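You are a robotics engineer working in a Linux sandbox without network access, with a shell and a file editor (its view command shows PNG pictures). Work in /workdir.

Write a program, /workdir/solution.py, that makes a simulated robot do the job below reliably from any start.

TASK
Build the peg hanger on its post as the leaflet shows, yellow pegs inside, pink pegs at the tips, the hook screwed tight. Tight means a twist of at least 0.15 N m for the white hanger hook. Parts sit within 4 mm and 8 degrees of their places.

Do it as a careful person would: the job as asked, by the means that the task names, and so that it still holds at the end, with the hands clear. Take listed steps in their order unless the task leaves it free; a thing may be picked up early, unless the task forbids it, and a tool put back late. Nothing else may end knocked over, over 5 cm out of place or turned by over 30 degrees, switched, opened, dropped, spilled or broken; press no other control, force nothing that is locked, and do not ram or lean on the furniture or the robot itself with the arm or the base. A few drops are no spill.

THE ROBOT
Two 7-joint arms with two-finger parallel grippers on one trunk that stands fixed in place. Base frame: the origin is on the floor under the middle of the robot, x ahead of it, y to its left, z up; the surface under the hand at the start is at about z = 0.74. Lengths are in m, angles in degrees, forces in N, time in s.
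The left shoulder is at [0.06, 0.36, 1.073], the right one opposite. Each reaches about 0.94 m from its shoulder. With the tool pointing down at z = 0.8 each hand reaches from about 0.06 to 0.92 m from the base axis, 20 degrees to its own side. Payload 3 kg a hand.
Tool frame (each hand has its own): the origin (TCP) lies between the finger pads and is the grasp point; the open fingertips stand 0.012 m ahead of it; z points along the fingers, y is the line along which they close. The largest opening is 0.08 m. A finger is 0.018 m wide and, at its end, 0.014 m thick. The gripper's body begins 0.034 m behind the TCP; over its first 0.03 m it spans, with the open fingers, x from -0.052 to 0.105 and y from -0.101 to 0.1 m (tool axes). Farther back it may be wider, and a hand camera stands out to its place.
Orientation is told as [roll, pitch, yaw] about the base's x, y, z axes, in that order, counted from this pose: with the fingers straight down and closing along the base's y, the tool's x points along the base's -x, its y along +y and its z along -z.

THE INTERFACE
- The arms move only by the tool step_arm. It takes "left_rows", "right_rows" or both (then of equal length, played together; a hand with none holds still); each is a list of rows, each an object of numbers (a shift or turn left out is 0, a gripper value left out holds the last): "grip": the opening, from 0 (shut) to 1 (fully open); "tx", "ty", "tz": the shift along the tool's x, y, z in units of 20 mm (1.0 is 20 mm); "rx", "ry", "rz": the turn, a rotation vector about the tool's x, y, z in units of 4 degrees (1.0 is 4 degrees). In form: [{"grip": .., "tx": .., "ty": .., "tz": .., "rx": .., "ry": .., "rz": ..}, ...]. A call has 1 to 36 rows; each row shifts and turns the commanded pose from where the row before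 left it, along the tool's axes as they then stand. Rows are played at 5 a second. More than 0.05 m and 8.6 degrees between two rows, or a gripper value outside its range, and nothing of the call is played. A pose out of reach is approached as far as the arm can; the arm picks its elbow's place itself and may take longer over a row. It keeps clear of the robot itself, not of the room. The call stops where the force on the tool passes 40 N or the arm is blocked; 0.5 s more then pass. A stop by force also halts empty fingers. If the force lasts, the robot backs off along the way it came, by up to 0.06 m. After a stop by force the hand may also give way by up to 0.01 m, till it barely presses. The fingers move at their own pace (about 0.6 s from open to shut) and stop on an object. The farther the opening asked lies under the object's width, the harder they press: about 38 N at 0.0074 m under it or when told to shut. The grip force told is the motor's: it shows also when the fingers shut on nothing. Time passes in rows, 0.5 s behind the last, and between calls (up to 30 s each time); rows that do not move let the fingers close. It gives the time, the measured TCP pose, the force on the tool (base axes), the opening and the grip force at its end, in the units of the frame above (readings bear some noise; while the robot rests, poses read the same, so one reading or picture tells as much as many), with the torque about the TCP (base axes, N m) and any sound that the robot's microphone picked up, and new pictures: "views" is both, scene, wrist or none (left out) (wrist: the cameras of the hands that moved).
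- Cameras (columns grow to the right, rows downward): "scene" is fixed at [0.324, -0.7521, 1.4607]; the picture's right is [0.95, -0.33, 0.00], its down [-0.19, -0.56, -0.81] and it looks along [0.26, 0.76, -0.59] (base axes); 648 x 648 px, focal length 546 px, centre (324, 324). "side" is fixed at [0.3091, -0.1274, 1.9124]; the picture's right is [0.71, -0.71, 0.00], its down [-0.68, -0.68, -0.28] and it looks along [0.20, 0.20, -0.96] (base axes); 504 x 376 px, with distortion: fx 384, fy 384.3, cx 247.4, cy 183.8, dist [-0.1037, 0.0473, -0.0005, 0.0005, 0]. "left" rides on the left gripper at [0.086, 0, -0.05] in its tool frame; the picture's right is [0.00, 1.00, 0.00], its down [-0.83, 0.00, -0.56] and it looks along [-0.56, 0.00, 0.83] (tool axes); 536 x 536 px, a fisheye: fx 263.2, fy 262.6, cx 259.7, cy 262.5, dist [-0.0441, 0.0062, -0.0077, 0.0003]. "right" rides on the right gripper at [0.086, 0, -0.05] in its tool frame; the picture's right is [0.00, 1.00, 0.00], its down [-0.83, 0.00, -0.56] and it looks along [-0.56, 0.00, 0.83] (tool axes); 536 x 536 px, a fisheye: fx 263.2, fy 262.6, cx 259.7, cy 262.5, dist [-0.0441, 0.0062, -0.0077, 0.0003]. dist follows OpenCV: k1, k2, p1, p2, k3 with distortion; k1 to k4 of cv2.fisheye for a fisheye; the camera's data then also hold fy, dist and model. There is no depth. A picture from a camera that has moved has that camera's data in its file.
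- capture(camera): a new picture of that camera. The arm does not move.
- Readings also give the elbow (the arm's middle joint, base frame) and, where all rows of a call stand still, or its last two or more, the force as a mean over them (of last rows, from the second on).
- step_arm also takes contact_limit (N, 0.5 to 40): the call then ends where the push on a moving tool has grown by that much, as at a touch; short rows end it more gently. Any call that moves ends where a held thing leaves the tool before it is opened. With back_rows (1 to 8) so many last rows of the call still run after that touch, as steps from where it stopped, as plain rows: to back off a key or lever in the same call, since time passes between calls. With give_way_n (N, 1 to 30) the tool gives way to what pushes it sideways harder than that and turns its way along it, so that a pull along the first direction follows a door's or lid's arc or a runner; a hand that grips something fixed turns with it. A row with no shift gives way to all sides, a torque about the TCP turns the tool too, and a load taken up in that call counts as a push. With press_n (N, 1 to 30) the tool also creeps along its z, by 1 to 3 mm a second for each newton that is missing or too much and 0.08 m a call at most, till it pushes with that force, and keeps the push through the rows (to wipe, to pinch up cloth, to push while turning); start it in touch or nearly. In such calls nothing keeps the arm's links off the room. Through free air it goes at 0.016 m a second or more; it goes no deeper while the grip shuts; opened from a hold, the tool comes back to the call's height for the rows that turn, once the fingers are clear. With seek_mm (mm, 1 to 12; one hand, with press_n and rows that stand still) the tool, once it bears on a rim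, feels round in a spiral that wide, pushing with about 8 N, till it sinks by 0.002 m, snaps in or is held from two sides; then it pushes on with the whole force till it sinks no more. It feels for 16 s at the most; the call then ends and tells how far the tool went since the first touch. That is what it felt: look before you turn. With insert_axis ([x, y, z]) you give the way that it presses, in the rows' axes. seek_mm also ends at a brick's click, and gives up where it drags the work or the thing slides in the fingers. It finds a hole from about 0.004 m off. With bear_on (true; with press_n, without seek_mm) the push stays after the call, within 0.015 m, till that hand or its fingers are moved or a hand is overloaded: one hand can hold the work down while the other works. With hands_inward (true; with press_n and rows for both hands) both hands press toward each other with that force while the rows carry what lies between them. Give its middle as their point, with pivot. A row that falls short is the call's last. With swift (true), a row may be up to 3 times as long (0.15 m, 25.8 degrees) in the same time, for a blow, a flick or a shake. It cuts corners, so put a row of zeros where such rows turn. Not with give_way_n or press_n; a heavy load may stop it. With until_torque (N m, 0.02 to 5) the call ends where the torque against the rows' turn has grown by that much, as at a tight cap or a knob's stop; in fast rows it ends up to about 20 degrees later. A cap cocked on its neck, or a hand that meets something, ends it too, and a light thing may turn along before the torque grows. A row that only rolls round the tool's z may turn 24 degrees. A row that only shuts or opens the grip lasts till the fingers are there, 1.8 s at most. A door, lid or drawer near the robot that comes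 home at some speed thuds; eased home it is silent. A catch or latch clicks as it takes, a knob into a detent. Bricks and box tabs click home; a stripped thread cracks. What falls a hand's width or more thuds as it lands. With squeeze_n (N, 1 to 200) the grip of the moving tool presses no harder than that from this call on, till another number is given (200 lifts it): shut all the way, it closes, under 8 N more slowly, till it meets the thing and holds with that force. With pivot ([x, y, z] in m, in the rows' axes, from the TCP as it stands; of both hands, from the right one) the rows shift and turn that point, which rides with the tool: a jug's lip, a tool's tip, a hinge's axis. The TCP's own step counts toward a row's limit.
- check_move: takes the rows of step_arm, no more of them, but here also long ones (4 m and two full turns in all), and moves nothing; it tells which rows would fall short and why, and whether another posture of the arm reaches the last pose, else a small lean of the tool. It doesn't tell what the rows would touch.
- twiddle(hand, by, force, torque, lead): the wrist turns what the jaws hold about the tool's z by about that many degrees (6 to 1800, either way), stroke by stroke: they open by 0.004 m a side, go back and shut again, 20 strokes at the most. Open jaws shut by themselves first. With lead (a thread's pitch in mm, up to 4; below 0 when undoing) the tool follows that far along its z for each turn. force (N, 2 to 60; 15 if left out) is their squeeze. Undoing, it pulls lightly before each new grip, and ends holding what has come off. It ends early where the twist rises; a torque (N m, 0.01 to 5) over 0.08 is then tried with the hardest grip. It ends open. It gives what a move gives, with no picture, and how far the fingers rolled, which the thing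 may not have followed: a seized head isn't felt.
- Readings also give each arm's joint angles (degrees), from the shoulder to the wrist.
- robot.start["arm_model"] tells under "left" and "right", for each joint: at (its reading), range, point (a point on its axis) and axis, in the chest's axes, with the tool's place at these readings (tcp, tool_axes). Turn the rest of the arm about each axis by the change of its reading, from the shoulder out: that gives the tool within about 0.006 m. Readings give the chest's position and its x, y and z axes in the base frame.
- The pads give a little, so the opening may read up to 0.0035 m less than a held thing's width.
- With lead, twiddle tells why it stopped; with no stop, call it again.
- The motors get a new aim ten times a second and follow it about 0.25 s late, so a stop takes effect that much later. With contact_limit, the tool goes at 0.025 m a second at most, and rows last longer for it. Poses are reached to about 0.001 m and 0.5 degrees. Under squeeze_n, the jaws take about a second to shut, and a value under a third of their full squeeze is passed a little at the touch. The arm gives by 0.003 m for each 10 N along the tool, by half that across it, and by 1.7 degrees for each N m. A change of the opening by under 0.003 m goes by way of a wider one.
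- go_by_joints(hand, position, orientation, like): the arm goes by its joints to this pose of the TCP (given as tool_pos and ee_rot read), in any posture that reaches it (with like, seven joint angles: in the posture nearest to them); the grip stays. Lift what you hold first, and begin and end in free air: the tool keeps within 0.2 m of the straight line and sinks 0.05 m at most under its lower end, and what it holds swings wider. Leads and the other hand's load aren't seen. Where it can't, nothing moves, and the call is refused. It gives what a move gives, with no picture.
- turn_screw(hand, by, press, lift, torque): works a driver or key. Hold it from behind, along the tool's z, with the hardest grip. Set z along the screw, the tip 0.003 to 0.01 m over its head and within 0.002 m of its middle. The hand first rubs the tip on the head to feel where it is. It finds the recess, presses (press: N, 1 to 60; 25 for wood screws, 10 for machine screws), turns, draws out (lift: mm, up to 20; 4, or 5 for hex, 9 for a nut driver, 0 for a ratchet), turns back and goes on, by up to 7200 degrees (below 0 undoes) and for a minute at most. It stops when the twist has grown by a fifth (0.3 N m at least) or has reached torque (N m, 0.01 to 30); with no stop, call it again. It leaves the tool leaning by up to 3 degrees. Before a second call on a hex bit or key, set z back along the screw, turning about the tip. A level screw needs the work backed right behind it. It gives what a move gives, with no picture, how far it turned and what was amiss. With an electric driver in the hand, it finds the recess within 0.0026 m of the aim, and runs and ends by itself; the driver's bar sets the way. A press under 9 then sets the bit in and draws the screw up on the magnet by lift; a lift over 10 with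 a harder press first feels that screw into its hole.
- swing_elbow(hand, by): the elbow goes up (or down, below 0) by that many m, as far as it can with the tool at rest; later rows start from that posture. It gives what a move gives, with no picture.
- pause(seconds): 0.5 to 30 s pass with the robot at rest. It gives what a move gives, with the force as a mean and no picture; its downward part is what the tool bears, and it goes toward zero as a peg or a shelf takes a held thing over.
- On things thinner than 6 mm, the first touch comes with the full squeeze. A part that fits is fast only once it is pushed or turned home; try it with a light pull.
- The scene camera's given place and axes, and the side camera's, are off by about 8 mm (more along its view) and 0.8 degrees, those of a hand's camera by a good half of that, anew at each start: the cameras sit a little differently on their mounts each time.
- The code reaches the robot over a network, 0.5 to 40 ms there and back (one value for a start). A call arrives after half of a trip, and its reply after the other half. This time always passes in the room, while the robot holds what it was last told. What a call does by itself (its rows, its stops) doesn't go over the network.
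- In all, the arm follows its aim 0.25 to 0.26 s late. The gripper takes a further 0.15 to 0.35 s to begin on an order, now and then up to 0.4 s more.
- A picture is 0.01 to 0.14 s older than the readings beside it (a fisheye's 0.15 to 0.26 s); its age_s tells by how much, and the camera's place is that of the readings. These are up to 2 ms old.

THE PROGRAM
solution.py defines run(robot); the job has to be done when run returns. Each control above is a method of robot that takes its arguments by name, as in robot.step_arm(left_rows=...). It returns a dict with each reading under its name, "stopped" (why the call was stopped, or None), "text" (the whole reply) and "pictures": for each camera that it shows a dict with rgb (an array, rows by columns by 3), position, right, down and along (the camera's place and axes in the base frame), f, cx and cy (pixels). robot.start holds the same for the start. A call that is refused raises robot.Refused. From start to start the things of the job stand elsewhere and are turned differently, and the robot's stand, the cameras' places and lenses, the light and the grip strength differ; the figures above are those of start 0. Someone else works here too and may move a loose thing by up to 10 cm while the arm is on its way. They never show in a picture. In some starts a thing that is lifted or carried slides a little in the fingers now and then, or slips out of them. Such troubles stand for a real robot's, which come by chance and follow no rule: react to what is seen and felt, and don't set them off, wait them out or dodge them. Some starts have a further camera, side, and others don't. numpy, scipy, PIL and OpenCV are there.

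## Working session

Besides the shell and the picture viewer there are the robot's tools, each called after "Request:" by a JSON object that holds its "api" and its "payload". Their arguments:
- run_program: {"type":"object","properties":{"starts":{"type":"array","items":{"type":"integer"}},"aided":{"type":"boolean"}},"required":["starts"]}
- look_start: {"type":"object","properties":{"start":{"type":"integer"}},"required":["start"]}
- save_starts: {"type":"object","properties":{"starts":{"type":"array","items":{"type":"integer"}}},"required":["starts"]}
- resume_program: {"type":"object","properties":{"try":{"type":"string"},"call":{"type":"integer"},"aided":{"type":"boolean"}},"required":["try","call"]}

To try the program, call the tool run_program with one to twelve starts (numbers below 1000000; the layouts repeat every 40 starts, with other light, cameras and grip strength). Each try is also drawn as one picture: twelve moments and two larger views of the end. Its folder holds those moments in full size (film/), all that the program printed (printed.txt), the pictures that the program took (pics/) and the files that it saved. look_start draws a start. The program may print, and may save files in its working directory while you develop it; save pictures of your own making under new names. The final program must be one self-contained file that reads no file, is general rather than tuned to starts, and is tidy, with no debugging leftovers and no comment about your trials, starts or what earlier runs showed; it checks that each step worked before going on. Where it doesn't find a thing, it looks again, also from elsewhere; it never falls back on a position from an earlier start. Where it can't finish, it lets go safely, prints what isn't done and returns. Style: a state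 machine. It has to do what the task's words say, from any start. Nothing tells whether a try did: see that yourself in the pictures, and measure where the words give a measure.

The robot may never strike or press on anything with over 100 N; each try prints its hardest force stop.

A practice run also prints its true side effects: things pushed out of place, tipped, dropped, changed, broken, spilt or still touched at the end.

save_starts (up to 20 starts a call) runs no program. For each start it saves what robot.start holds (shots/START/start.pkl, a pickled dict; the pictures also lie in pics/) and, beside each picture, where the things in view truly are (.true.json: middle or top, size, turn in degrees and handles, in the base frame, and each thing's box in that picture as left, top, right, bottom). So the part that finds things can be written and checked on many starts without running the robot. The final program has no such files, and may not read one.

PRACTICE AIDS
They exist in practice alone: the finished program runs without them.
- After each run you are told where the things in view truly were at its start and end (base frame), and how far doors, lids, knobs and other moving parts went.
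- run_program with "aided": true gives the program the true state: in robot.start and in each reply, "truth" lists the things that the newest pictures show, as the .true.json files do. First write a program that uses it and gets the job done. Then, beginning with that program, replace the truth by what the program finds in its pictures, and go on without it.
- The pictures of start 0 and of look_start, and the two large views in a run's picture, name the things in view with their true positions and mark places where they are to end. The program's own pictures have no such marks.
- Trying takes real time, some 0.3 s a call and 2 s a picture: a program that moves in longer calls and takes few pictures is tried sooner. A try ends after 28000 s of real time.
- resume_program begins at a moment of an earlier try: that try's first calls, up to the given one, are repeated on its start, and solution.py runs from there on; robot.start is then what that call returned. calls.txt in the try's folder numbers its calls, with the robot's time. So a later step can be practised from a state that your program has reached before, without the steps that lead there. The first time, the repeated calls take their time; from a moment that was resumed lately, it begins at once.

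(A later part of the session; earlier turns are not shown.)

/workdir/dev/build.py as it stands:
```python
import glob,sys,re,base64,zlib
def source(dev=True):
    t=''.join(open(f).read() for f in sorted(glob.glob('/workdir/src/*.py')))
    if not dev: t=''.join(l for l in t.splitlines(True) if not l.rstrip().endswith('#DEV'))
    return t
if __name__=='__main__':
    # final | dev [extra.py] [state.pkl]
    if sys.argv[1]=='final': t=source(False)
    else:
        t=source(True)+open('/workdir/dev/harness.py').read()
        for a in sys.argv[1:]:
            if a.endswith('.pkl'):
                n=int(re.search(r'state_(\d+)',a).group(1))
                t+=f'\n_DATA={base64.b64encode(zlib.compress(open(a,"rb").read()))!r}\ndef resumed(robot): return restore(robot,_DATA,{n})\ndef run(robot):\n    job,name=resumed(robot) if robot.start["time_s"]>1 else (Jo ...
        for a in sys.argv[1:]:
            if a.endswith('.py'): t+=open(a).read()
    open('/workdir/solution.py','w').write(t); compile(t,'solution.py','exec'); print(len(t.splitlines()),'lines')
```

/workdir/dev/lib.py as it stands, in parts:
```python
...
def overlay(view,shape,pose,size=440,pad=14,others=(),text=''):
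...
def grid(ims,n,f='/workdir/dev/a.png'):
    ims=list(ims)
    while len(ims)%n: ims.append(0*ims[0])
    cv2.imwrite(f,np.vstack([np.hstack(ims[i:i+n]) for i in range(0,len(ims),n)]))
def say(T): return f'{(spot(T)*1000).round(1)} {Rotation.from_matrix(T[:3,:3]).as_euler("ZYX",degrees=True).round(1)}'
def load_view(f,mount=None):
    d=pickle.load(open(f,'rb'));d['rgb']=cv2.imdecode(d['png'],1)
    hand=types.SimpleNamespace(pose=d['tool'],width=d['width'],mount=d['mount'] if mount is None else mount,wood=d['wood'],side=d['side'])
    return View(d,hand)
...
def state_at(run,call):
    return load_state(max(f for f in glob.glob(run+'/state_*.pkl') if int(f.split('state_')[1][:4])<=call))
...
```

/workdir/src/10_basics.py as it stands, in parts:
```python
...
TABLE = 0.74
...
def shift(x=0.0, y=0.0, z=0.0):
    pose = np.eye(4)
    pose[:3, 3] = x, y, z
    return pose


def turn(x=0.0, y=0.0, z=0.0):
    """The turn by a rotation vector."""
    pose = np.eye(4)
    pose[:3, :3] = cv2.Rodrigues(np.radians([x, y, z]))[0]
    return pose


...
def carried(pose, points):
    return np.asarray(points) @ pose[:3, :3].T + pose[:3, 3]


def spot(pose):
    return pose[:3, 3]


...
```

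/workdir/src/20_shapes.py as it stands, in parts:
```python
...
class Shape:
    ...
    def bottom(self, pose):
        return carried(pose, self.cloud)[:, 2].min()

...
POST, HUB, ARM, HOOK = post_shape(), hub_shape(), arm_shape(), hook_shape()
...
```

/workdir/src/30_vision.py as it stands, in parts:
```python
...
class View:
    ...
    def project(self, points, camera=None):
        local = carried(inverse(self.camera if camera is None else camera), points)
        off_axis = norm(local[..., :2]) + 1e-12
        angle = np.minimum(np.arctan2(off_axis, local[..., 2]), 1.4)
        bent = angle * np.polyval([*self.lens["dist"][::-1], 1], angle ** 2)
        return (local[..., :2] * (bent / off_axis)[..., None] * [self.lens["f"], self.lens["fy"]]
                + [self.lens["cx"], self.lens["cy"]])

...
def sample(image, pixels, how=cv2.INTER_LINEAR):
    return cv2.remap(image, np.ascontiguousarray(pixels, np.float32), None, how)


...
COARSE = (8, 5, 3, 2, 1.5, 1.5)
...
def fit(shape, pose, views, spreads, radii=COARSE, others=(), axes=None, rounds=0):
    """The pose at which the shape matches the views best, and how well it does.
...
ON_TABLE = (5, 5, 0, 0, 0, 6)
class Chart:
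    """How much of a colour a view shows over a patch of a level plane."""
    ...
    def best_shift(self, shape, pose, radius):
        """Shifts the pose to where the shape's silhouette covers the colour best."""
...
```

Request:
{"api": "run_program", "payload": {"starts": [40,41,46,49,52,56,57,47]}}

```text
start 40: the program ran to its end; ended at 678 s after 392 calls; force stops 0; side effects: none; picture: runs/025_start40/film.png
truly, at the start (base frame, m): white hanger hub middle [0.777, -0.142, 0.765], turned 111.0 degrees; blue hanger arm middle [0.546, 0.272, 0.75], turned -157.0 degrees; yellow hanger peg middle [0.513, -0.053, 0.778], turned -86.0 degrees; pink hanger peg middle [0.516, -0.103, 0.778], turned -86.0 degrees; blue hanger arm middle [0.422, 0.22, 0.75], turned 61.0 degrees; yellow hanger peg middle [0.565, -0.15, 0.778], turned -86.0 degrees; pink hanger peg middle [0.559, -0.05, 0.778], turned -86.0 degrees; blue hanger arm middle [0.488, 0.482, 0.75], turned -90.0 degrees; yellow hanger peg middle [0.519, -0.153, 0.778], turned -86.0 degrees; pink hanger peg middle [0.562, -0.1, 0.778], turned -86.0 degrees; blue hanger arm middle [0.694, 0.275, 0.75], turned 154.0 degrees; yellow hanger peg middle [0.608, -0.097, 0.778], turned -86.0 degrees; pink hanger peg middle [0.605, -0.047, 0.778], turned -86.0 degrees; blue hanger arm middle [0.602, 0.428, 0.75], turned -107.0 degrees; yellow hanger peg middle [0.611, -0.147, 0.778], turned -86.0 degrees; pink hanger peg middle [0.657, -0.144, 0.778], turned -86.0 degrees
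truly, at the end (base frame, m): white hanger hub middle [0.66, 0.15, 0.843], turned 150.0 degrees; blue hanger arm middle [0.74, 0.195, 0.846], turned 30.0 degrees; yellow hanger peg middle [0.513, -0.053, 0.778], turned -86.0 degrees; pink hanger peg middle [0.516, -0.103, 0.778], turned -86.0 degrees; blue hanger arm middle [0.58, 0.195, 0.846], turned 151.0 degrees; yellow hanger peg middle [0.565, -0.15, 0.778], turned -86.0 degrees; pink hanger peg middle [0.559, -0.05, 0.778], turned -86.0 degrees; blue hanger arm middle [0.74, 0.105, 0.846], turned -29.0 degrees; yellow hanger peg middle [0.519, -0.153, 0.778], turned -86.0 degrees; pink hanger peg middle [0.562, -0.1, 0.778], turned -86.0 degrees; blue hanger arm middle [0.66, 0.241, 0.846], turned 90.0 degrees; yellow hanger peg middle [0.608, -0.097, 0.778], turned -86.0 degrees; pink hanger peg middle [0.605, -0.047, 0.778], turned -86.0 degrees; blue hanger arm middle [0.66, 0.058, 0.846], turned -90.0 degrees; yellow hanger peg middle [0.611, -0.147, 0.778], turned -86.0 degrees; pink hanger peg middle [0.657, -0.144, 0.778], turned -86.0 degrees
Setback: the hook slipped out.
Setback: the yellow peg slipped out.
There is no way to bring a yellow peg.
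Not done: 6 x yellow peg not placed, 6 x pink peg not placed

start 41: the program ran to its end; ended at 1000 s after 545 calls; force stops 0; side effects: none; picture: runs/025_start41/film.png
truly, at the start (base frame, m): white hanger hub middle [0.573, 0.123, 0.765], turned -154.0 degrees; blue hanger arm middle [0.851, 0.207, 0.75], turned -88.0 degrees; yellow hanger peg middle [0.505, -0.024, 0.778], turned -104.0 degrees; pink hanger peg middle [0.492, -0.072, 0.778], turned -104.0 degrees; blue hanger arm middle [0.558, 0.412, 0.75], turned 42.0 degrees; yellow hanger peg middle [0.524, -0.132, 0.778], turned -104.0 degrees; pink hanger peg middle [0.549, -0.035, 0.778], turned -104.0 degrees; blue hanger arm middle [0.69, 0.237, 0.75], turned 3.0 degrees; yellow hanger peg middle [0.48, -0.12, 0.778], turned -104.0 degrees; pink hanger peg middle [0.537, -0.083, 0.778], turned -104.0 degrees; blue hanger arm middle [0.479, 0.277, 0.75], turned 118.0 degrees; yellow hanger peg middle [0.581, -0.095, 0.778], turned -104.0 degrees; pink hanger peg middle [0.594, -0.046, 0.778], turned -104.0 degrees; blue hanger arm middle [0.754, 0.405, 0.75], turned -64.0 degrees; yellow hanger peg middle [0.569, -0.143, 0.778], turned -104.0 degrees; pink hanger peg middle [0.613, -0.155, 0.778], turned -104.0 degrees
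truly, at the end (base frame, m): white hanger hub middle [0.71, 0.15, 0.843], turned 86.0 degrees; blue hanger arm middle [0.634, 0.202, 0.844], turned 146.0 degrees; yellow hanger peg middle [0.505, -0.024, 0.778], turned -104.0 degrees; pink hanger peg middle [0.492, -0.072, 0.778], turned -104.0 degrees; blue hanger arm middle [0.585, 0.375, 0.748], turned 98.0 degrees; yellow hanger peg middle [0.524, -0.132, 0.778], turned -104.0 degrees; pink hanger peg middle [0.549, -0.035, 0.778], turned -104.0 degrees; blue hanger arm middle [0.793, 0.189, 0.844], turned 26.0 degrees; yellow hanger peg middle [0.48, -0.12, 0.778], turned -104.0 degrees; pink hanger peg middle [0.537, -0.083, 0.778], turned -104.0 degrees; blue hanger arm middle [0.719, 0.241, 0.845], turned 84.0 degrees; yellow hanger peg middle [0.581, -0.095, 0.778], turned -104.0 degrees; pink hanger peg middle [0.594, -0.046, 0.778], turned -104.0 degrees; blue hanger arm middle [0.703, 0.058, 0.844], turned -94.0 degrees; yellow hanger peg middle [0.569, -0.143, 0.778], turned -104.0 degrees; pink hanger peg middle [0.613, -0.155, 0.778], turned -104.0 degrees
Setback: the hub slipped out.
Setback: the arm slipped out.
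Setback: the arm slipped out.
Setback: the arm is not where it was.
Setback: the arm slipped out.
Setback: no free way for the left hand.
Setback: the arm cannot be pulled into the open.
Not done: 1 x arm not placed, 1 x hook not placed, 6 x yellow peg not placed, 6 x pink peg not placed, hook not screwed tight

start 46: the program ran to its end; ended at 411 s after 197 calls; force stops 0; side effects: none; picture: runs/025_start46/film.png
truly, at the start (base frame, m): white hanger hub middle [0.756, 0.066, 0.765], turned 112.0 degrees; blue hanger arm middle [0.564, 0.305, 0.75], turned -169.0 degrees; yellow hanger peg middle [0.412, -0.152, 0.778], turned -75.0 degrees; pink hanger peg middle [0.425, -0.201, 0.778], turned -75.0 degrees; blue hanger arm middle [0.726, 0.47, 0.75], turned 37.0 degrees; yellow hanger peg middle [0.482, -0.237, 0.778], turned -75.0 degrees; pink hanger peg middle [0.456, -0.141, 0.778], turned -75.0 degrees; blue hanger arm middle [0.442, 0.072, 0.75], turned -104.0 degrees; yellow hanger peg middle [0.437, -0.249, 0.778], turned -75.0 degrees; pink hanger peg middle [0.469, -0.189, 0.778], turned -75.0 degrees; blue hanger arm middle [0.633, -0.052, 0.75], turned 178.0 degrees; yellow hanger peg middle [0.514, -0.177, 0.778], turned -75.0 degrees; pink hanger peg middle [0.501, -0.129, 0.778], turned -75.0 degrees; blue hanger arm middle [0.49, 0.412, 0.75], turned 146.0 degrees; yellow hanger peg middle [0.526, -0.226, 0.778], turned -75.0 degrees; pink hanger peg middle [0.571, -0.214, 0.778], turned -75.0 degrees
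truly, at the end (base frame, m): white hanger hub middle [0.764, 0.07, 0.765], turned -16.0 degrees; blue hanger arm middle [0.564, 0.305, 0.75], turned -169.0 degrees; yellow hanger peg middle [0.412, -0.152, 0.778], turned -75.0 degrees; pink hanger peg middle [0.425, -0.201, 0.778], turned -75.0 degrees; blue hanger arm middle [0.726, 0.47, 0.75], turned 37.0 degrees; yellow hanger peg middle [0.482, -0.237, 0.778], turned -75.0 degrees; pink hanger peg middle [0.456, -0.141, 0.778], turned -75.0 degrees; blue hanger arm middle [0.442, 0.072, 0.75], turned -104.0 degrees; yellow hanger peg middle [0.437, -0.249, 0.778], turned -75.0 degrees; pink hanger peg middle [0.469, -0.189, 0.778], turned -75.0 degrees; blue hanger arm middle [0.633, -0.052, 0.75], turned 178.0 degrees; yellow hanger peg middle [0.514, -0.177, 0.778], turned -75.0 degrees; pink hanger peg middle [0.501, -0.129, 0.778], turned -75.0 degrees; blue hanger arm middle [0.49, 0.412, 0.75], turned 146.0 degrees; yellow hanger peg middle [0.526, -0.226, 0.778], turned -75.0 degrees; pink hanger peg middle [0.571, -0.214, 0.778], turned -75.0 degrees
Setback: the hub slipped out.
Setback: no hub is in sight.
Setback: no hub is in sight.
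Not done: 1 x hub not placed, 6 x arm not placed, 1 x hook not placed, 6 x yellow peg not placed, 6 x pink peg not placed, hook not screwed tight

start 49: the program ran to its end; ended at 309 s after 150 calls; force stops 0; side effects: none; picture: runs/025_start49/film.png
truly, at the start (base frame, m): white hanger hub middle [0.686, -0.011, 0.765], turned -152.0 degrees; blue hanger arm middle [0.415, 0.408, 0.75], turned 168.0 degrees; yellow hanger peg middle [0.513, -0.135, 0.778], turned -87.0 degrees; pink hanger peg middle [0.516, -0.185, 0.778], turned -87.0 degrees; blue hanger arm middle [0.631, 0.482, 0.75], turned -153.0 degrees; yellow hanger peg middle [0.564, -0.233, 0.778], turned -87.0 degrees; pink hanger peg middle [0.559, -0.133, 0.778], turned -87.0 degrees; blue hanger arm middle [0.68, 0.261, 0.75], turned 24.0 degrees; yellow hanger peg middle [0.518, -0.235, 0.778], turned -87.0 degrees; pink hanger peg middle [0.562, -0.183, 0.778], turned -87.0 degrees; blue hanger arm middle [0.614, 0.369, 0.75], turned -54.0 degrees; yellow hanger peg middle [0.607, -0.18, 0.778], turned -87.0 degrees; pink hanger peg middle [0.605, -0.13, 0.778], turned -87.0 degrees; blue hanger arm middle [0.483, 0.288, 0.75], turned 152.0 degrees; yellow hanger peg middle [0.61, -0.23, 0.778], turned -87.0 degrees; pink hanger peg middle [0.656, -0.228, 0.778], turned -87.0 degrees
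truly, at the end (base frame, m): white hanger hub middle [0.687, 0.005, 0.765], turned -75.0 degrees; blue hanger arm middle [0.415, 0.408, 0.75], turned 168.0 degrees; yellow hanger peg middle [0.513, -0.135, 0.778], turned -87.0 degrees; pink hanger peg middle [0.516, -0.185, 0.778], turned -87.0 degrees; blue hanger arm middle [0.631, 0.482, 0.75], turned -153.0 degrees; yellow hanger peg middle [0.564, -0.233, 0.778], turned -87.0 degrees; pink hanger peg middle [0.559, -0.133, 0.778], turned -87.0 degrees; blue hanger arm middle [0.68, 0.261, 0.75], turned 24.0 degrees; yellow hanger peg middle [0.518, -0.235, 0.778], turned -87.0 degrees; pink hanger peg middle [0.562, -0.183, 0.778], turned -87.0 degrees; blue hanger arm middle [0.614, 0.369, 0.75], turned -54.0 degrees; yellow hanger peg middle [0.607, -0.18, 0.778], turned -87.0 degrees; pink hanger peg middle [0.605, -0.13, 0.778], turned -87.0 degrees; blue hanger arm middle [0.483, 0.288, 0.75], turned 152.0 degrees; yellow hanger peg middle [0.61, -0.23, 0.778], turned -87.0 degrees; pink hanger peg middle [0.656, -0.228, 0.778], turned -87.0 degrees
Setback: the hub slipped out.
Setback: no hub is in sight.
Setback: no hub is in sight.
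Not done: 1 x hub not placed, 6 x arm not placed, 1 x hook not placed, 6 x yellow peg not placed, 6 x pink peg not placed, hook not screwed tight

start 52: the program ran to its end; ended at 1340 s after 867 calls; force stops 0; side effects: none; picture: runs/025_start52/film.png
truly, at the start (base frame, m): white hanger hub middle [0.896, -0.086, 0.765], turned 172.0 degrees; blue hanger arm middle [0.647, 0.511, 0.75], turned 13.0 degrees; yellow hanger peg middle [0.468, -0.044, 0.778], turned -121.0 degrees; pink hanger peg middle [0.442, -0.088, 0.778], turned -121.0 degrees; blue hanger arm middle [0.441, 0.103, 0.75], turned -12.0 degrees; yellow hanger peg middle [0.456, -0.154, 0.778], turned -121.0 degrees; pink hanger peg middle [0.507, -0.068, 0.778], turned -121.0 degrees; blue hanger arm middle [0.536, 0.494, 0.75], turned -72.0 degrees; yellow hanger peg middle [0.417, -0.131, 0.778], turned -121.0 degrees; pink hanger peg middle [0.482, -0.111, 0.778], turned -121.0 degrees; blue hanger arm middle [0.717, 0.293, 0.75], turned 94.0 degrees; yellow hanger peg middle [0.522, -0.134, 0.778], turned -121.0 degrees; pink hanger peg middle [0.547, -0.091, 0.778], turned -121.0 degrees; blue hanger arm middle [0.561, 0.326, 0.75], turned -17.0 degrees; yellow hanger peg middle [0.496, -0.177, 0.778], turned -121.0 degrees; pink hanger peg middle [0.536, -0.201, 0.778], turned -121.0 degrees
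truly, at the end (base frame, m): white hanger hub middle [0.66, 0.15, 0.843], turned 150.0 degrees; blue hanger arm middle [0.58, 0.195, 0.846], turned 151.0 degrees; yellow hanger peg middle [0.661, 0.245, 0.822], turned -90.0 degrees; pink hanger peg middle [0.442, -0.087, 0.778], turned -121.0 degrees; blue hanger arm middle [0.66, 0.242, 0.846], turned 90.0 degrees; yellow hanger peg middle [0.659, 0.054, 0.822], turned -91.0 degrees; pink hanger peg middle [0.507, -0.068, 0.778], turned -121.0 degrees; blue hanger arm middle [0.58, 0.104, 0.846], turned -150.0 degrees; yellow hanger peg middle [0.576, 0.198, 0.822], turned -29.0 degrees; pink hanger peg middle [0.482, -0.111, 0.778], turned -121.0 degrees; blue hanger arm middle [0.739, 0.196, 0.846], turned 30.0 degrees; yellow hanger peg middle [0.658, 0.009, 0.853], turned 136.0 degrees; pink hanger peg middle [0.547, -0.091, 0.778], turned -121.0 degrees; blue hanger arm middle [0.739, 0.104, 0.846], turned -30.0 degrees; yellow hanger peg middle [0.743, 0.197, 0.822], turned -150.0 degrees; pink hanger peg middle [0.535, -0.201, 0.778], turned -121.0 degrees
Setback: the arm slipped out.
Setback: the arm slipped out.
solution.py:1799: UserWarning: Gimbal lock detected. Setting third angle to zero since it is not possible to uniquely determine all angles.
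  state = state()
Setback: the hook slipped out.
Setback: the yellow peg slipped out.
Setback: the yellow peg slipped out.
Setback: the yellow peg is not in its seat.
Setback: no yellow peg is in sight.
Setback: no yellow peg is in sight.
Not done: 1 x yellow peg not placed, 6 x pink peg not placed

start 56: the program ran to its end; ended at 831 s after 522 calls; force stops 0; side effects: none; picture: runs/025_start56/film.png
truly, at the start (base frame, m): white hanger hub middle [0.813, -0.068, 0.765], turned -86.0 degrees; blue hanger arm middle [0.388, 0.453, 0.75], turned 36.0 degrees; yellow hanger peg middle [0.548, -0.114, 0.778], turned -106.0 degrees; pink hanger peg middle [0.534, -0.162, 0.778], turned -106.0 degrees; blue hanger arm middle [0.758, 0.157, 0.75], turned -102.0 degrees; yellow hanger peg middle [0.565, -0.223, 0.778], turned -106.0 degrees; pink hanger peg middle [0.592, -0.127, 0.778], turned -106.0 degrees; blue hanger arm middle [0.638, 0.301, 0.75], turned -20.0 degrees; yellow hanger peg middle [0.52, -0.21, 0.778], turned -106.0 degrees; pink hanger peg middle [0.578, -0.175, 0.778], turned -106.0 degrees; blue hanger arm middle [0.639, 0.516, 0.75], turned 136.0 degrees; yellow hanger peg middle [0.623, -0.187, 0.778], turned -106.0 degrees; pink hanger peg middle [0.637, -0.139, 0.778], turned -106.0 degrees; blue hanger arm middle [0.576, 0.021, 0.75], turned -56.0 degrees; yellow hanger peg middle [0.609, -0.235, 0.778], turned -106.0 degrees; pink hanger peg middle [0.653, -0.248, 0.778], turned -106.0 degrees
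truly, at the end (base frame, m): white hanger hub middle [0.66, 0.15, 0.843], turned -91.0 degrees; blue hanger arm middle [0.581, 0.105, 0.846], turned -150.0 degrees; yellow hanger peg middle [0.682, 0.031, 0.774], turned -177.0 degrees; pink hanger peg middle [0.534, -0.162, 0.778], turned -106.0 degrees; blue hanger arm middle [0.661, 0.242, 0.846], turned 90.0 degrees; yellow hanger peg middle [0.564, -0.223, 0.778], turned -106.0 degrees; pink hanger peg middle [0.592, -0.127, 0.778], turned -106.0 degrees; blue hanger arm middle [0.74, 0.195, 0.846], turned 30.0 degrees; yellow hanger peg middle [0.52, -0.21, 0.778], turned -106.0 degrees; pink hanger peg middle [0.578, -0.175, 0.778], turned -106.0 degrees; blue hanger arm middle [0.581, 0.196, 0.846], turned 150.0 degrees; yellow hanger peg middle [0.623, -0.188, 0.778], turned -106.0 degrees; pink hanger peg middle [0.637, -0.14, 0.778], turned -106.0 degrees; blue hanger arm middle [0.659, 0.059, 0.846], turned -90.0 degrees; yellow hanger peg middle [0.609, -0.236, 0.778], turned -106.0 degrees; pink hanger peg middle [0.653, -0.249, 0.778], turned -106.0 degrees
Setback: the arm slipped out.
Setback: the hook slipped out.
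Setback: the yellow peg slipped out.
Setback: the yellow peg slipped out.
There is no way to bring a yellow peg.
Not done: 6 x yellow peg not placed, 6 x pink peg not placed

start 57: the program ran to its end; ended at 1166 s after 710 calls; force stops 0; side effects: none; picture: runs/025_start57/film.png
truly, at the start (base frame, m): white hanger hub middle [0.569, 0.037, 0.765], turned -164.0 degrees; blue hanger arm middle [0.484, 0.508, 0.75], turned 132.0 degrees; yellow hanger peg middle [0.508, -0.101, 0.778], turned -83.0 degrees; pink hanger peg middle [0.513, -0.15, 0.778], turned -83.0 degrees; blue hanger arm middle [0.613, 0.294, 0.75], turned 162.0 degrees; yellow hanger peg middle [0.565, -0.195, 0.778], turned -83.0 degrees; pink hanger peg middle [0.553, -0.095, 0.778], turned -83.0 degrees; blue hanger arm middle [0.654, 0.53, 0.75], turned -75.0 degrees; yellow hanger peg middle [0.519, -0.2, 0.778], turned -83.0 degrees; pink hanger peg middle [0.559, -0.145, 0.778], turned -83.0 degrees; blue hanger arm middle [0.451, 0.164, 0.75], turned -42.0 degrees; yellow hanger peg middle [0.605, -0.14, 0.778], turned -83.0 degrees; pink hanger peg middle [0.599, -0.09, 0.778], turned -83.0 degrees; blue hanger arm middle [0.777, 0.445, 0.75], turned -93.0 degrees; yellow hanger peg middle [0.611, -0.189, 0.778], turned -83.0 degrees; pink hanger peg middle [0.656, -0.184, 0.778], turned -83.0 degrees
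truly, at the end (base frame, m): white hanger hub middle [0.66, 0.15, 0.843], turned -150.0 degrees; blue hanger arm middle [0.659, 0.059, 0.846], turned -91.0 degrees; yellow hanger peg middle [0.578, 0.102, 0.822], turned 31.0 degrees; pink hanger peg middle [0.513, -0.151, 0.778], turned -83.0 degrees; blue hanger arm middle [0.739, 0.196, 0.846], turned 30.0 degrees; yellow hanger peg middle [0.662, 0.246, 0.822], turned -91.0 degrees; pink hanger peg middle [0.553, -0.096, 0.778], turned -83.0 degrees; blue hanger arm middle [0.739, 0.105, 0.846], turned -29.0 degrees; yellow hanger peg middle [0.577, 0.199, 0.822], turned -30.0 degrees; pink hanger peg middle [0.559, -0.146, 0.778], turned -83.0 degrees; blue hanger arm middle [0.581, 0.104, 0.846], turned -150.0 degrees; yellow hanger peg middle [0.743, 0.197, 0.822], turned -150.0 degrees; pink hanger peg middle [0.633, -0.036, 0.746], turned -76.0 degrees; blue hanger arm middle [0.581, 0.197, 0.846], turned 149.0 degrees; yellow hanger peg middle [0.659, 0.055, 0.822], turned -91.0 degrees; pink hanger peg middle [0.656, -0.184, 0.778], turned -83.0 degrees
Setback: the arm slipped out.
Setback: the hook slipped out.
Setback: the yellow peg slipped out.
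Setback: the yellow peg slipped out.
solution.py:1799: UserWarning: Gimbal lock detected. Setting third angle to zero since it is not possible to uniquely determine all angles.
  state = state()
Setback: the pink peg slipped out.
There is no way to bring a pink peg.
Not done: 6 x pink peg not placed

start 47: the program ran to its end; ended at 415 s after 263 calls; force stops 0; side effects: none; picture: runs/025_start47/film.png
truly, at the start (base frame, m): white hanger hub middle [0.758, -0.111, 0.765], turned -122.0 degrees; blue hanger arm middle [0.732, 0.158, 0.75], turned -49.0 degrees; yellow hanger peg middle [0.465, -0.193, 0.778], turned -76.0 degrees; pink hanger peg middle [0.478, -0.241, 0.778], turned -76.0 degrees; blue hanger arm middle [0.65, 0.362, 0.75], turned -26.0 degrees; yellow hanger peg middle [0.535, -0.278, 0.778], turned -76.0 degrees; pink hanger peg middle [0.51, -0.181, 0.778], turned -76.0 degrees; blue hanger arm middle [0.473, 0.279, 0.75], turned 136.0 degrees; yellow hanger peg middle [0.49, -0.289, 0.778], turned -76.0 degrees; pink hanger peg middle [0.522, -0.23, 0.778], turned -76.0 degrees; blue hanger arm middle [0.596, -0.035, 0.75], turned -130.0 degrees; yellow hanger peg middle [0.567, -0.218, 0.778], turned -76.0 degrees; pink hanger peg middle [0.554, -0.17, 0.778], turned -76.0 degrees; blue hanger arm middle [0.837, 0.385, 0.75], turned -122.0 degrees; yellow hanger peg middle [0.579, -0.267, 0.778], turned -76.0 degrees; pink hanger peg middle [0.624, -0.255, 0.778], turned -76.0 degrees
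truly, at the end (base frame, m): white hanger hub middle [0.71, 0.05, 0.843], turned -91.0 degrees; blue hanger arm middle [0.79, 0.094, 0.844], turned 29.0 degrees; yellow hanger peg middle [0.465, -0.193, 0.778], turned -76.0 degrees; pink hanger peg middle [0.478, -0.241, 0.778], turned -76.0 degrees; blue hanger arm middle [0.629, 0.005, 0.844], turned -151.0 degrees; yellow hanger peg middle [0.535, -0.278, 0.778], turned -76.0 degrees; pink hanger peg middle [0.51, -0.181, 0.778], turned -76.0 degrees; blue hanger arm middle [0.43, -0.028, 0.806], turned 1.0 degrees; yellow hanger peg middle [0.49, -0.289, 0.778], turned -76.0 degrees; pink hanger peg middle [0.522, -0.23, 0.778], turned -76.0 degrees; blue hanger arm middle [0.707, -0.042, 0.844], turned -91.0 degrees; yellow hanger peg middle [0.567, -0.218, 0.778], turned -76.0 degrees; pink hanger peg middle [0.554, -0.17, 0.778], turned -76.0 degrees; blue hanger arm middle [0.837, 0.385, 0.75], turned -122.0 degrees; yellow hanger peg middle [0.579, -0.267, 0.778], turned -76.0 degrees; pink hanger peg middle [0.624, -0.255, 0.778], turned -76.0 degrees
Setback: the arm slipped out.
solution.py:1799: UserWarning: Gimbal lock detected. Setting third angle to zero since it is not possible to uniquely determine all angles.
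  state = state()
Setback: go_by_joints was refused: it found no way there; nothing moved.
Setback: go_by_joints was refused: it found no way there; nothing moved.
Setback: go_by_joints was refused: it found no way there; nothing moved.
Setback: go_by_joints was refused: it found no way there; nothing moved.
Setback: go_by_joints was refused: it found no way there; nothing moved.
Setback: go_by_joints was refused: it found no way there; nothing moved.
Setback: go_by_joints was refused: it found no way there; nothing moved.
Setback: go_by_joints was refused: it found no way there; nothing moved.
Setback: go_by_joints was refused: it found no way there; nothing moved.
Setback: go_by_joints was refused: it found no way there; nothing moved.
Setback: go_by_joints was refused: it found no way there; nothing moved.
Not done: 2 x arm not placed, 1 x hook not placed, 6 x yellow peg not placed, 6 x pink peg not placed, hook not screwed tight
```

```bash
cd /workdir; for d in runs/025_*; do echo "== $d"; grep -E "SETBACK|\] drag|DROP|\]   found" $d/log.txt | awk '$0~/found/ && $0~/ v1[0-4]\]/ {next} {print}' | grep -v "go_by_joints" | sed 's/\[ *[0-9.]* c/[c/; s/  */ /g' | cut -c1-105; done
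```

```text
== runs/025_start40
[c246 v36] DROP hook [719.7 2. 871.5] [20. 0.4 0. ] r 159
[c248 v36] SETBACK carry the hook slipped out
[c258 v39] found hook [711. 8. 740.] [19.8 0. 0. ] 0.54
[c359 v52] DROP yellow peg [717.3 59.3 922.8] [ 6.9 -0. 0. ] r 107
[c361 v52] SETBACK carry the yellow peg slipped out
[c371 v55] found yellow peg [722.2 67.3 799.3] [-1.772e+02 4.000e-01 -1.000e-01] 0.58
[c371 v55] drag right [722.2 67.3 799.3] [-1.772e+02 4.000e-01 -1.000e-01] tool [722.4 67.4 824. ] [-80. 
[c391 v59] found yellow peg [724.1 22.3 747. ] [ 1.8 0. 87.3] 0.84
== runs/025_start41
[c57 v15] DROP hub [641.5 136.9 845.5] [27.9 -0. 0. ] r 70
[c59 v15] SETBACK carry the hub slipped out
[c96 v27] found hub [441.5 238.8 740. ] [32.9 0. 0. ] 0.61
[c149 v33] SETBACK carry the arm slipped out
[c159 v36] found arm [842.7 260.5 740. ] [-87.6 0. 0. ] 0.86
[c171 v37] SETBACK carry the arm slipped out
[c184 v40] found arm [494.5 97.4 740. ] [162.6 0. 0. ] 0.67
[c236 v47] SETBACK approach the arm is not where it was
[c245 v50] found arm [526.5 249. 740. ] [133.5 0. 0. ] 0.75
[c364 v62] DROP arm [601.8 275.4 864.9] [11.8 -0. -0.1] r 147
[c366 v62] SETBACK carry the arm slipped out
[c376 v65] found arm [692.1 211.1 748. ] [92.2 0. 90. ] 0.64
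[c376 v65] drag left [692.1 211.1 748. ] [92.2 0. 90. ] tool [698.5 321.3 773.9] [-120. -42. -180.] [-0.0
[c376 v65] SETBACK drag no free way for the left hand
[c376 v65] drag left [692.1 211.1 748. ] [92.2 0. 90. ] tool [698.1 321.5 773.9] [-100. -42. -180.] [-0.0
[c392 v69] found arm [677.1 237.1 748. ] [97.5 -0. 90. ] 0.71
[c392 v69] drag left [677.1 237.1 748. ] [97.5 -0. 90. ] tool [672.7 346.3 771. ] [100. 0. 180.] [-0.028 
[c411 v73] found arm [654.4 262.6 748. ] [97.9 0. 90. ] 0.7
[c411 v73] drag left [654.4 262.6 748. ] [97.9 0. 90. ] tool [653. 345.4 771. ] [180. 0. 180.] [-0.028 0.
[c430 v77] found arm [630.9 287.5 748. ] [97.8 -0. 90. ] 0.71
[c430 v77] drag left [630.9 287.5 748. ] [97.8 -0. 90. ] tool [633.2 344.2 771. ] [180. 0. 180.] [-0.037 
[c446 v81] found arm [599.2 301.2 748. ] [97.8 -0. 90. ] 0.66
[c446 v81] drag left [599.2 301.2 748. ] [97.8 -0. 90. ] tool [601.6 357.9 771. ] [180. 0. 180.] [-0.028 
[c465 v85] found arm [577.1 323. 748. ] [97.8 0. 90. ] 0.71
[c465 v85] drag left [577.1 323. 748. ] [97.8 0. 90. ] tool [579.5 379.6 771. ] [180. 0. 180.] [ 0.028 -0
[c487 v89] found arm [604.2 297. 748. ] [97.9 0. 90. ] 0.69
[c487 v89] drag left [604.2 297. 748. ] [97.9 0. 90. ] tool [606.4 353.6 771. ] [-160. 0. -180.] [-0.028 
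[c506 v93] found arm [577.3 323.5 748. ] [98. 0. 90.] 0.69
[c506 v93] drag left [577.3 323.5 748. ] [98. 0. 90.] tool [579.4 380.2 771. ] [-160. 0. -180.] [ 0.028 -
[c525 v97] found arm [603.8 295.4 748. ] [98.2 0. 90. ] 0.72
[c525 v97] drag left [603.8 295.4 748. ] [98.2 0. 90. ] tool [605.7 352. 771. ] [-140. 0. -180.] [-0.028 
[c544 v101] found arm [583.1 318.1 748. ] [97.9 0. 90. ] 0.73
[c544 v101] SETBACK drag the arm cannot be pulled into the open
== runs/025_start46
[c97 v27] DROP hub [707.1 46.8 847.8] [ 1.157e+02 1.000e-01 -0.000e+00] r 47
[c99 v27] SETBACK carry the hub slipped out
[c137 v39] SETBACK choose no hub is in sight
[c196 v57] SETBACK choose no hub is in sight
== runs/025_start47
[c190 v30] DROP arm [683.2 106.7 867.4] [95.4 -0. 0. ] r 117
[c192 v30] SETBACK carry the arm slipped out
[c202 v33] found arm [654.4 129.9 748. ] [21.3 -0. 90. ] 0.56
[c202 v33] drag left [654.4 129.9 748. ] [21.3 -0. 90. ] tool [759.4 160.1 771. ] [100. 0. 180.] [-0.049 
[c221 v37] found arm [606.9 177.8 748. ] [21.8 0. 90. ] 0.6
== runs/025_start49
[c55 v15] DROP hub [670.2 89.4 845.7] [-83.1 0. 0.1] r 61
[c57 v15] SETBACK carry the hub slipped out
[c94 v27] SETBACK choose no hub is in sight
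[c149 v45] SETBACK choose no hub is in sight
== runs/025_start52
[c198 v30] DROP arm [622.1 226.9 865.8] [121.6 0. 0. ] r 142
[c200 v30] SETBACK carry the arm slipped out
[c210 v33] found arm [622.2 220.8 740. ] [121.7 0. 0. ] 0.76
[c246 v37] SETBACK carry the arm slipped out
[c256 v40] found arm [451.8 538.6 748. ] [-28.7 0. -90. ] 0.66
[c318 v46] DROP hook [725.9 -24.3 878.7] [-1.576e+02 0.000e+00 1.000e-01] r 186
[c320 v46] SETBACK carry the hook slipped out
[c330 v49] found hook [708.4 14. 740. ] [23.8 0. 0. ] 0.53
[c432 v62] DROP yellow peg [491.3 -32. 927.4] [-1.28e+02 -1.00e-01 2.00e-01] r 248
[c434 v62] SETBACK carry the yellow peg slipped out
[c552 v81] DROP yellow peg [613.7 -8.9 907.7] [-1.003e+02 0.000e+00 1.000e-01] r 165
[c554 v81] SETBACK carry the yellow peg slipped out
[c564 v84] found yellow peg [612.1 -5.7 797.9] [82.6 -0.1 -0.3] 0.54
[c564 v84] found yellow peg [508. -22.4 798. ] [48.2 0.4 -0. ] 0.47
[c602 v88] SETBACK release the yellow peg is not in its seat
[c808 v120] SETBACK choose no yellow peg is in sight
[c866 v138] SETBACK choose no yellow peg is in sight
== runs/025_start56
[c238 v35] DROP arm [715.4 245.2 872.6] [-19.2 0.4 0. ] r 133
[c240 v35] SETBACK carry the arm slipped out
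[c250 v38] found arm [727.2 281.9 740. ] [68.8 0. 0. ] 0.71
[c336 v47] DROP hook [715.9 22.7 872.9] [-178.6 -2.7 -0.6] r 140
[c338 v47] SETBACK carry the hook slipped out
[c348 v50] found hook [699.2 21.9 740. ] [-178.9 0. -0. ] 0.49
[c450 v63] DROP yellow peg [633. -21.5 926.5] [-1.499e+02 -2.000e-01 -1.000e-01] r 173
[c452 v63] SETBACK carry the yellow peg slipped out
[c462 v66] found yellow peg [636.1 -17.7 798.5] [-150.8 0.4 9.5] 0.41
[c509 v71] DROP yellow peg [660.3 8.6 926.6] [-1.655e+02 -1.000e-01 2.000e-01] r 141
[c511 v71] SETBACK carry the yellow peg slipped out
[c521 v74] found yellow peg [681.4 30.1 798.3] [ 3. -0.7 0.6] 0.52
== runs/025_start57
[c206 v31] SETBACK carry the arm slipped out
[c216 v34] found arm [626.2 597.6 740. ] [-70.2 -0. 0. ] 0.8
[c279 v41] DROP hook [734.5 -22.9 877.6] [10.5 1.4 -0.1] r 188
[c281 v41] SETBACK carry the hook slipped out
[c291 v44] found hook [741.7 -23.2 740. ] [10.9 0. 0. ] 0.63
[c428 v61] DROP yellow peg [583.9 -23.5 899.9] [92.5 0.1 0. ] r 189
[c430 v61] SETBACK carry the yellow peg slipped out
[c440 v64] found yellow peg [584.3 -19.3 799.4] [-86.3 0.2 0.5] 0.62
[c448 v65] DROP yellow peg [581.4 20.3 909.2] [-108.3 -1.8 0. ] r 152
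[c450 v65] SETBACK carry the yellow peg slipped out
[c460 v68] found yellow peg [561.1 -32.6 750. ] [-109.1 85.4 0. ] 0.73
[c460 v68] drag right [561.1 -32.6 750. ] [-109.1 85.4 0. ] tool [560.1 -35.2 775.9] [-100. 0. 180.] [-0.
[c479 v72] found yellow peg [464.5 -31.4 750. ] [ 72.8 -85.4 0. ] 0.66
[c479 v72] drag right [464.5 -31.4 750. ] [ 72.8 -85.4 0. ] tool [471.7 -8.3 770.4] [-100. 0. 180.] [-0.0
[c498 v76] found yellow peg [451.5 -15.1 750. ] [ 73.5 -85.4 0. ] 0.69
[c697 v95] DROP pink peg [646.1 -48.6 907.9] [110.6 -0.3 0.3] r 199
[c699 v95] SETBACK carry the pink peg slipped out
[c709 v98] found pink peg [609.9 -41.5 747. ] [-76.1 0. 87.3] 0.79
```

```bash
cd /workdir/dev; export OMP_NUM_THREADS=1 OPENBLAS_NUM_THREADS=1; grep -E "around" ../runs/025_start49/log.txt | head -3 | cut -c1-400;  grep -E "around" ../runs/025_start46/log.txt | head -2 | cut -c1-400; cat > t31.py <<'E'
from lib import *
ims=[]
for run,vs,c,T in (('025_start49',(16,17,18),57,shift(.687,.005,TABLE)@turn(z=-75)),('025_start46',(28,29,30),99,shift(.764,.07,TABLE)@turn(z=-16))):
    b=state_at('/workdir/runs/'+run,c+1).bench
    for n in vs:
        v=load_view(f'/workdir/runs/{run}/view_{n:03d}.pkl');P,m=fit(HUB,T,[v],ON_TABLE,COARSE,[b.post])
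        ch=Chart(v,'white',spot(T)[:2]-.2,spot(T)[:2]+.2,TABLE,[b.post])
        ims.append(overlay(v,HUB,P,300,70,[b.post],f'{m:.2f} {ch.best_shift(HUB,P,0)[0]:.2f}'))
        uv=v.project(carried(P,[[.02,0,.018],[-.02,0,.018],[0,.02,.018],[0,-.02,.018]]));print(v.wood.round(2),(sample(v.tone,uv[None])[0]-v.wood).round(2).tolist())
grid(ims,3)
E
python t31.py
```

```text
[ 115.4 c67 v18]   around hub 2 [(0.34, '[684.6   9.8 791.6] [ 76.7   7.5 176.6]'), (0.05, '[650.1 160.1 817.1] [53.7 60.  95. ]')]
[ 137.9 c76 v21]   around hub 1 [(0.26, '[679.9   5.2 790.4] [-177.7   18.1  177. ]')]
[ 158.8 c85 v24]   around hub 1 [(0.31, '[681.3   7.4 793.8] [113.6   5.6 174.3]')]
[ 105.2 c62 v17]   around pink peg 0 []
[ 119.9 c71 v20]   around pink peg 0 []
[ 5.    0.21 -0.27] [[0.3100000023841858, -0.12999999523162842, 0.1899999976158142], [0.5600000023841858, -0.20999999344348907, 0.20999999344348907], [0.5600000023841858, -0.20999999344348907, 0.2199999988079071], [0.5600000023841858, -0.20999999344348907, 0.20999999344348907]]
[ 4.94  0.22 -0.28] [[0.5899999737739563, -0.18000000715255737, 0.20999999344348907], [0.5699999928474426, -0.1599999964237213, 0.20999999344348907], [0.5799999833106995, -0.17000000178813934, 0.20999999344348907], [0.5899999737739563, -0.17000000178813934, 0.20999999344348907]]
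[ 5.07  0.21 -0.28] [[-0.05000000074505806, -0.10999999940395355, 0.1599999964237213], [0.5, -0.20999999344348907, 0.20999999344348907], [0.5, -0.20999999344348907, 0.23000000417232513], [0.5, -0.20999999344348907, 0.2199999988079071]]
[ 5.14  0.15 -0.23] [[-0.14000000059604645, -0.10999999940395355, 0.14000000059604645], [0.41999998688697815, -0.15000000596046448, 0.23000000417232513], [0.41999998688697815, -0.15000000596046448, 0.23000000417232513], [0.41999998688697815, -0.15000000596046448, 0.23000000417232513]]
[ 5.1   0.15 -0.23] [[0.46000000834465027, -0.15000000596046448, 0.23000000417232513], [0.46000000834465027, -0.15000000596046448, 0.23000000417232513], [0.46000000834465027, -0.15000000596046448, 0.23000000417232513], [0.46000000834465027, -0.1599999964237213, 0.23000000417232513]]
[ 5.14  0.15 -0.23] [[0.41999998688697815, -0.15000000596046448, 0.23000000417232513], [0.41999998688697815, -0.15000000596046448, 0.23000000417232513], [0.41999998688697815, -0.15000000596046448, 0.23000000417232513], [0.41999998688697815, -0.15000000596046448, 0.23000000417232513]]
```

View /workdir/dev/a.png

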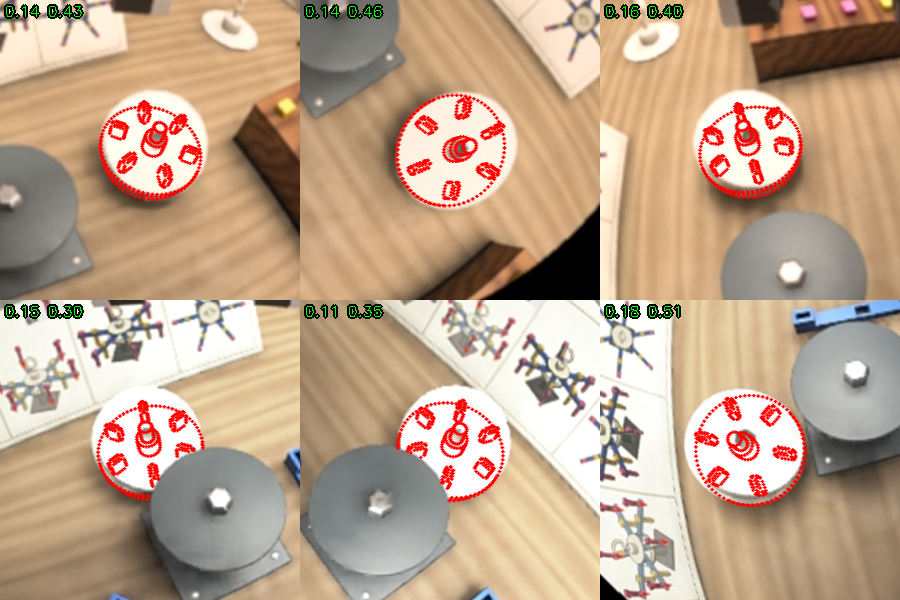

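```bash
cd /workdir/dev; export OMP_NUM_THREADS=1 OPENBLAS_NUM_THREADS=1; cat > t31.py <<'E'
from lib import *
ims=[]
for run,vs,c,mid in (('025_start49',(16,17,18),57,(.687,.005)),('025_start46',(28,29,30),99,(.764,.07))):
    b=state_at('/workdir/runs/'+run,c+1).bench;V=[load_view(f'/workdir/runs/{run}/view_{n:03d}.pkl') for n in vs];R=[]
    for az in range(0,360,30):
        P=turn(z=az)@turn(x=155);P=shift(*mid-carried(P,[0,0,.025])[:2],TABLE-HUB.bottom(P))@P
        R.append(fit(HUB,P,V,ON_TABLE,COARSE,[b.post],shift(*carried(P,HUB.middle))))
    print([round(m,2) for P,m in R]);P,m=max(R,key=lambda r:r[1]);print(say(P))
    for v in V:
        ch=Chart(v,'white',np.subtract(mid,.2),np.add(mid,.2),TABLE,[b.post]);ims.append(overlay(v,HUB,P,300,40,[b.post],f'{m:.2f} {ch.best_shift(HUB,P,0)[0]:.2f}'))
    f=sorted(glob.glob(f'/workdir/runs/{run}/film/*'))[-1];im=cv2.imread(f);print(f,im.shape);ims.append(cv2.resize(im[170:420,200:450],(300,300)))
grid(ims,4)
E
python t31.py
```

```text
[np.float64(0.46), np.float64(0.62), np.float64(0.64), np.float64(0.58), np.float64(0.34), np.float64(0.19), np.float64(0.13), np.float64(0.12), np.float64(0.14), np.float64(0.19), np.float64(0.22), np.float64(0.35)]
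[679.7  11.8 787.7] [ 50.5   0.  155. ]
/workdir/runs/025_start49/film/11_309s.png (400, 640, 3)
[np.float64(0.31), np.float64(0.36), np.float64(0.62), np.float64(0.74), np.float64(0.74), np.float64(0.44), np.float64(0.36), np.float64(0.25), np.float64(0.17), np.float64(0.19), np.float64(0.23), np.float64(0.24)]
[753.9  66.7 787.7] [102.7   0.  155. ]
/workdir/runs/025_start46/film/11_411s.png (400, 640, 3)
```

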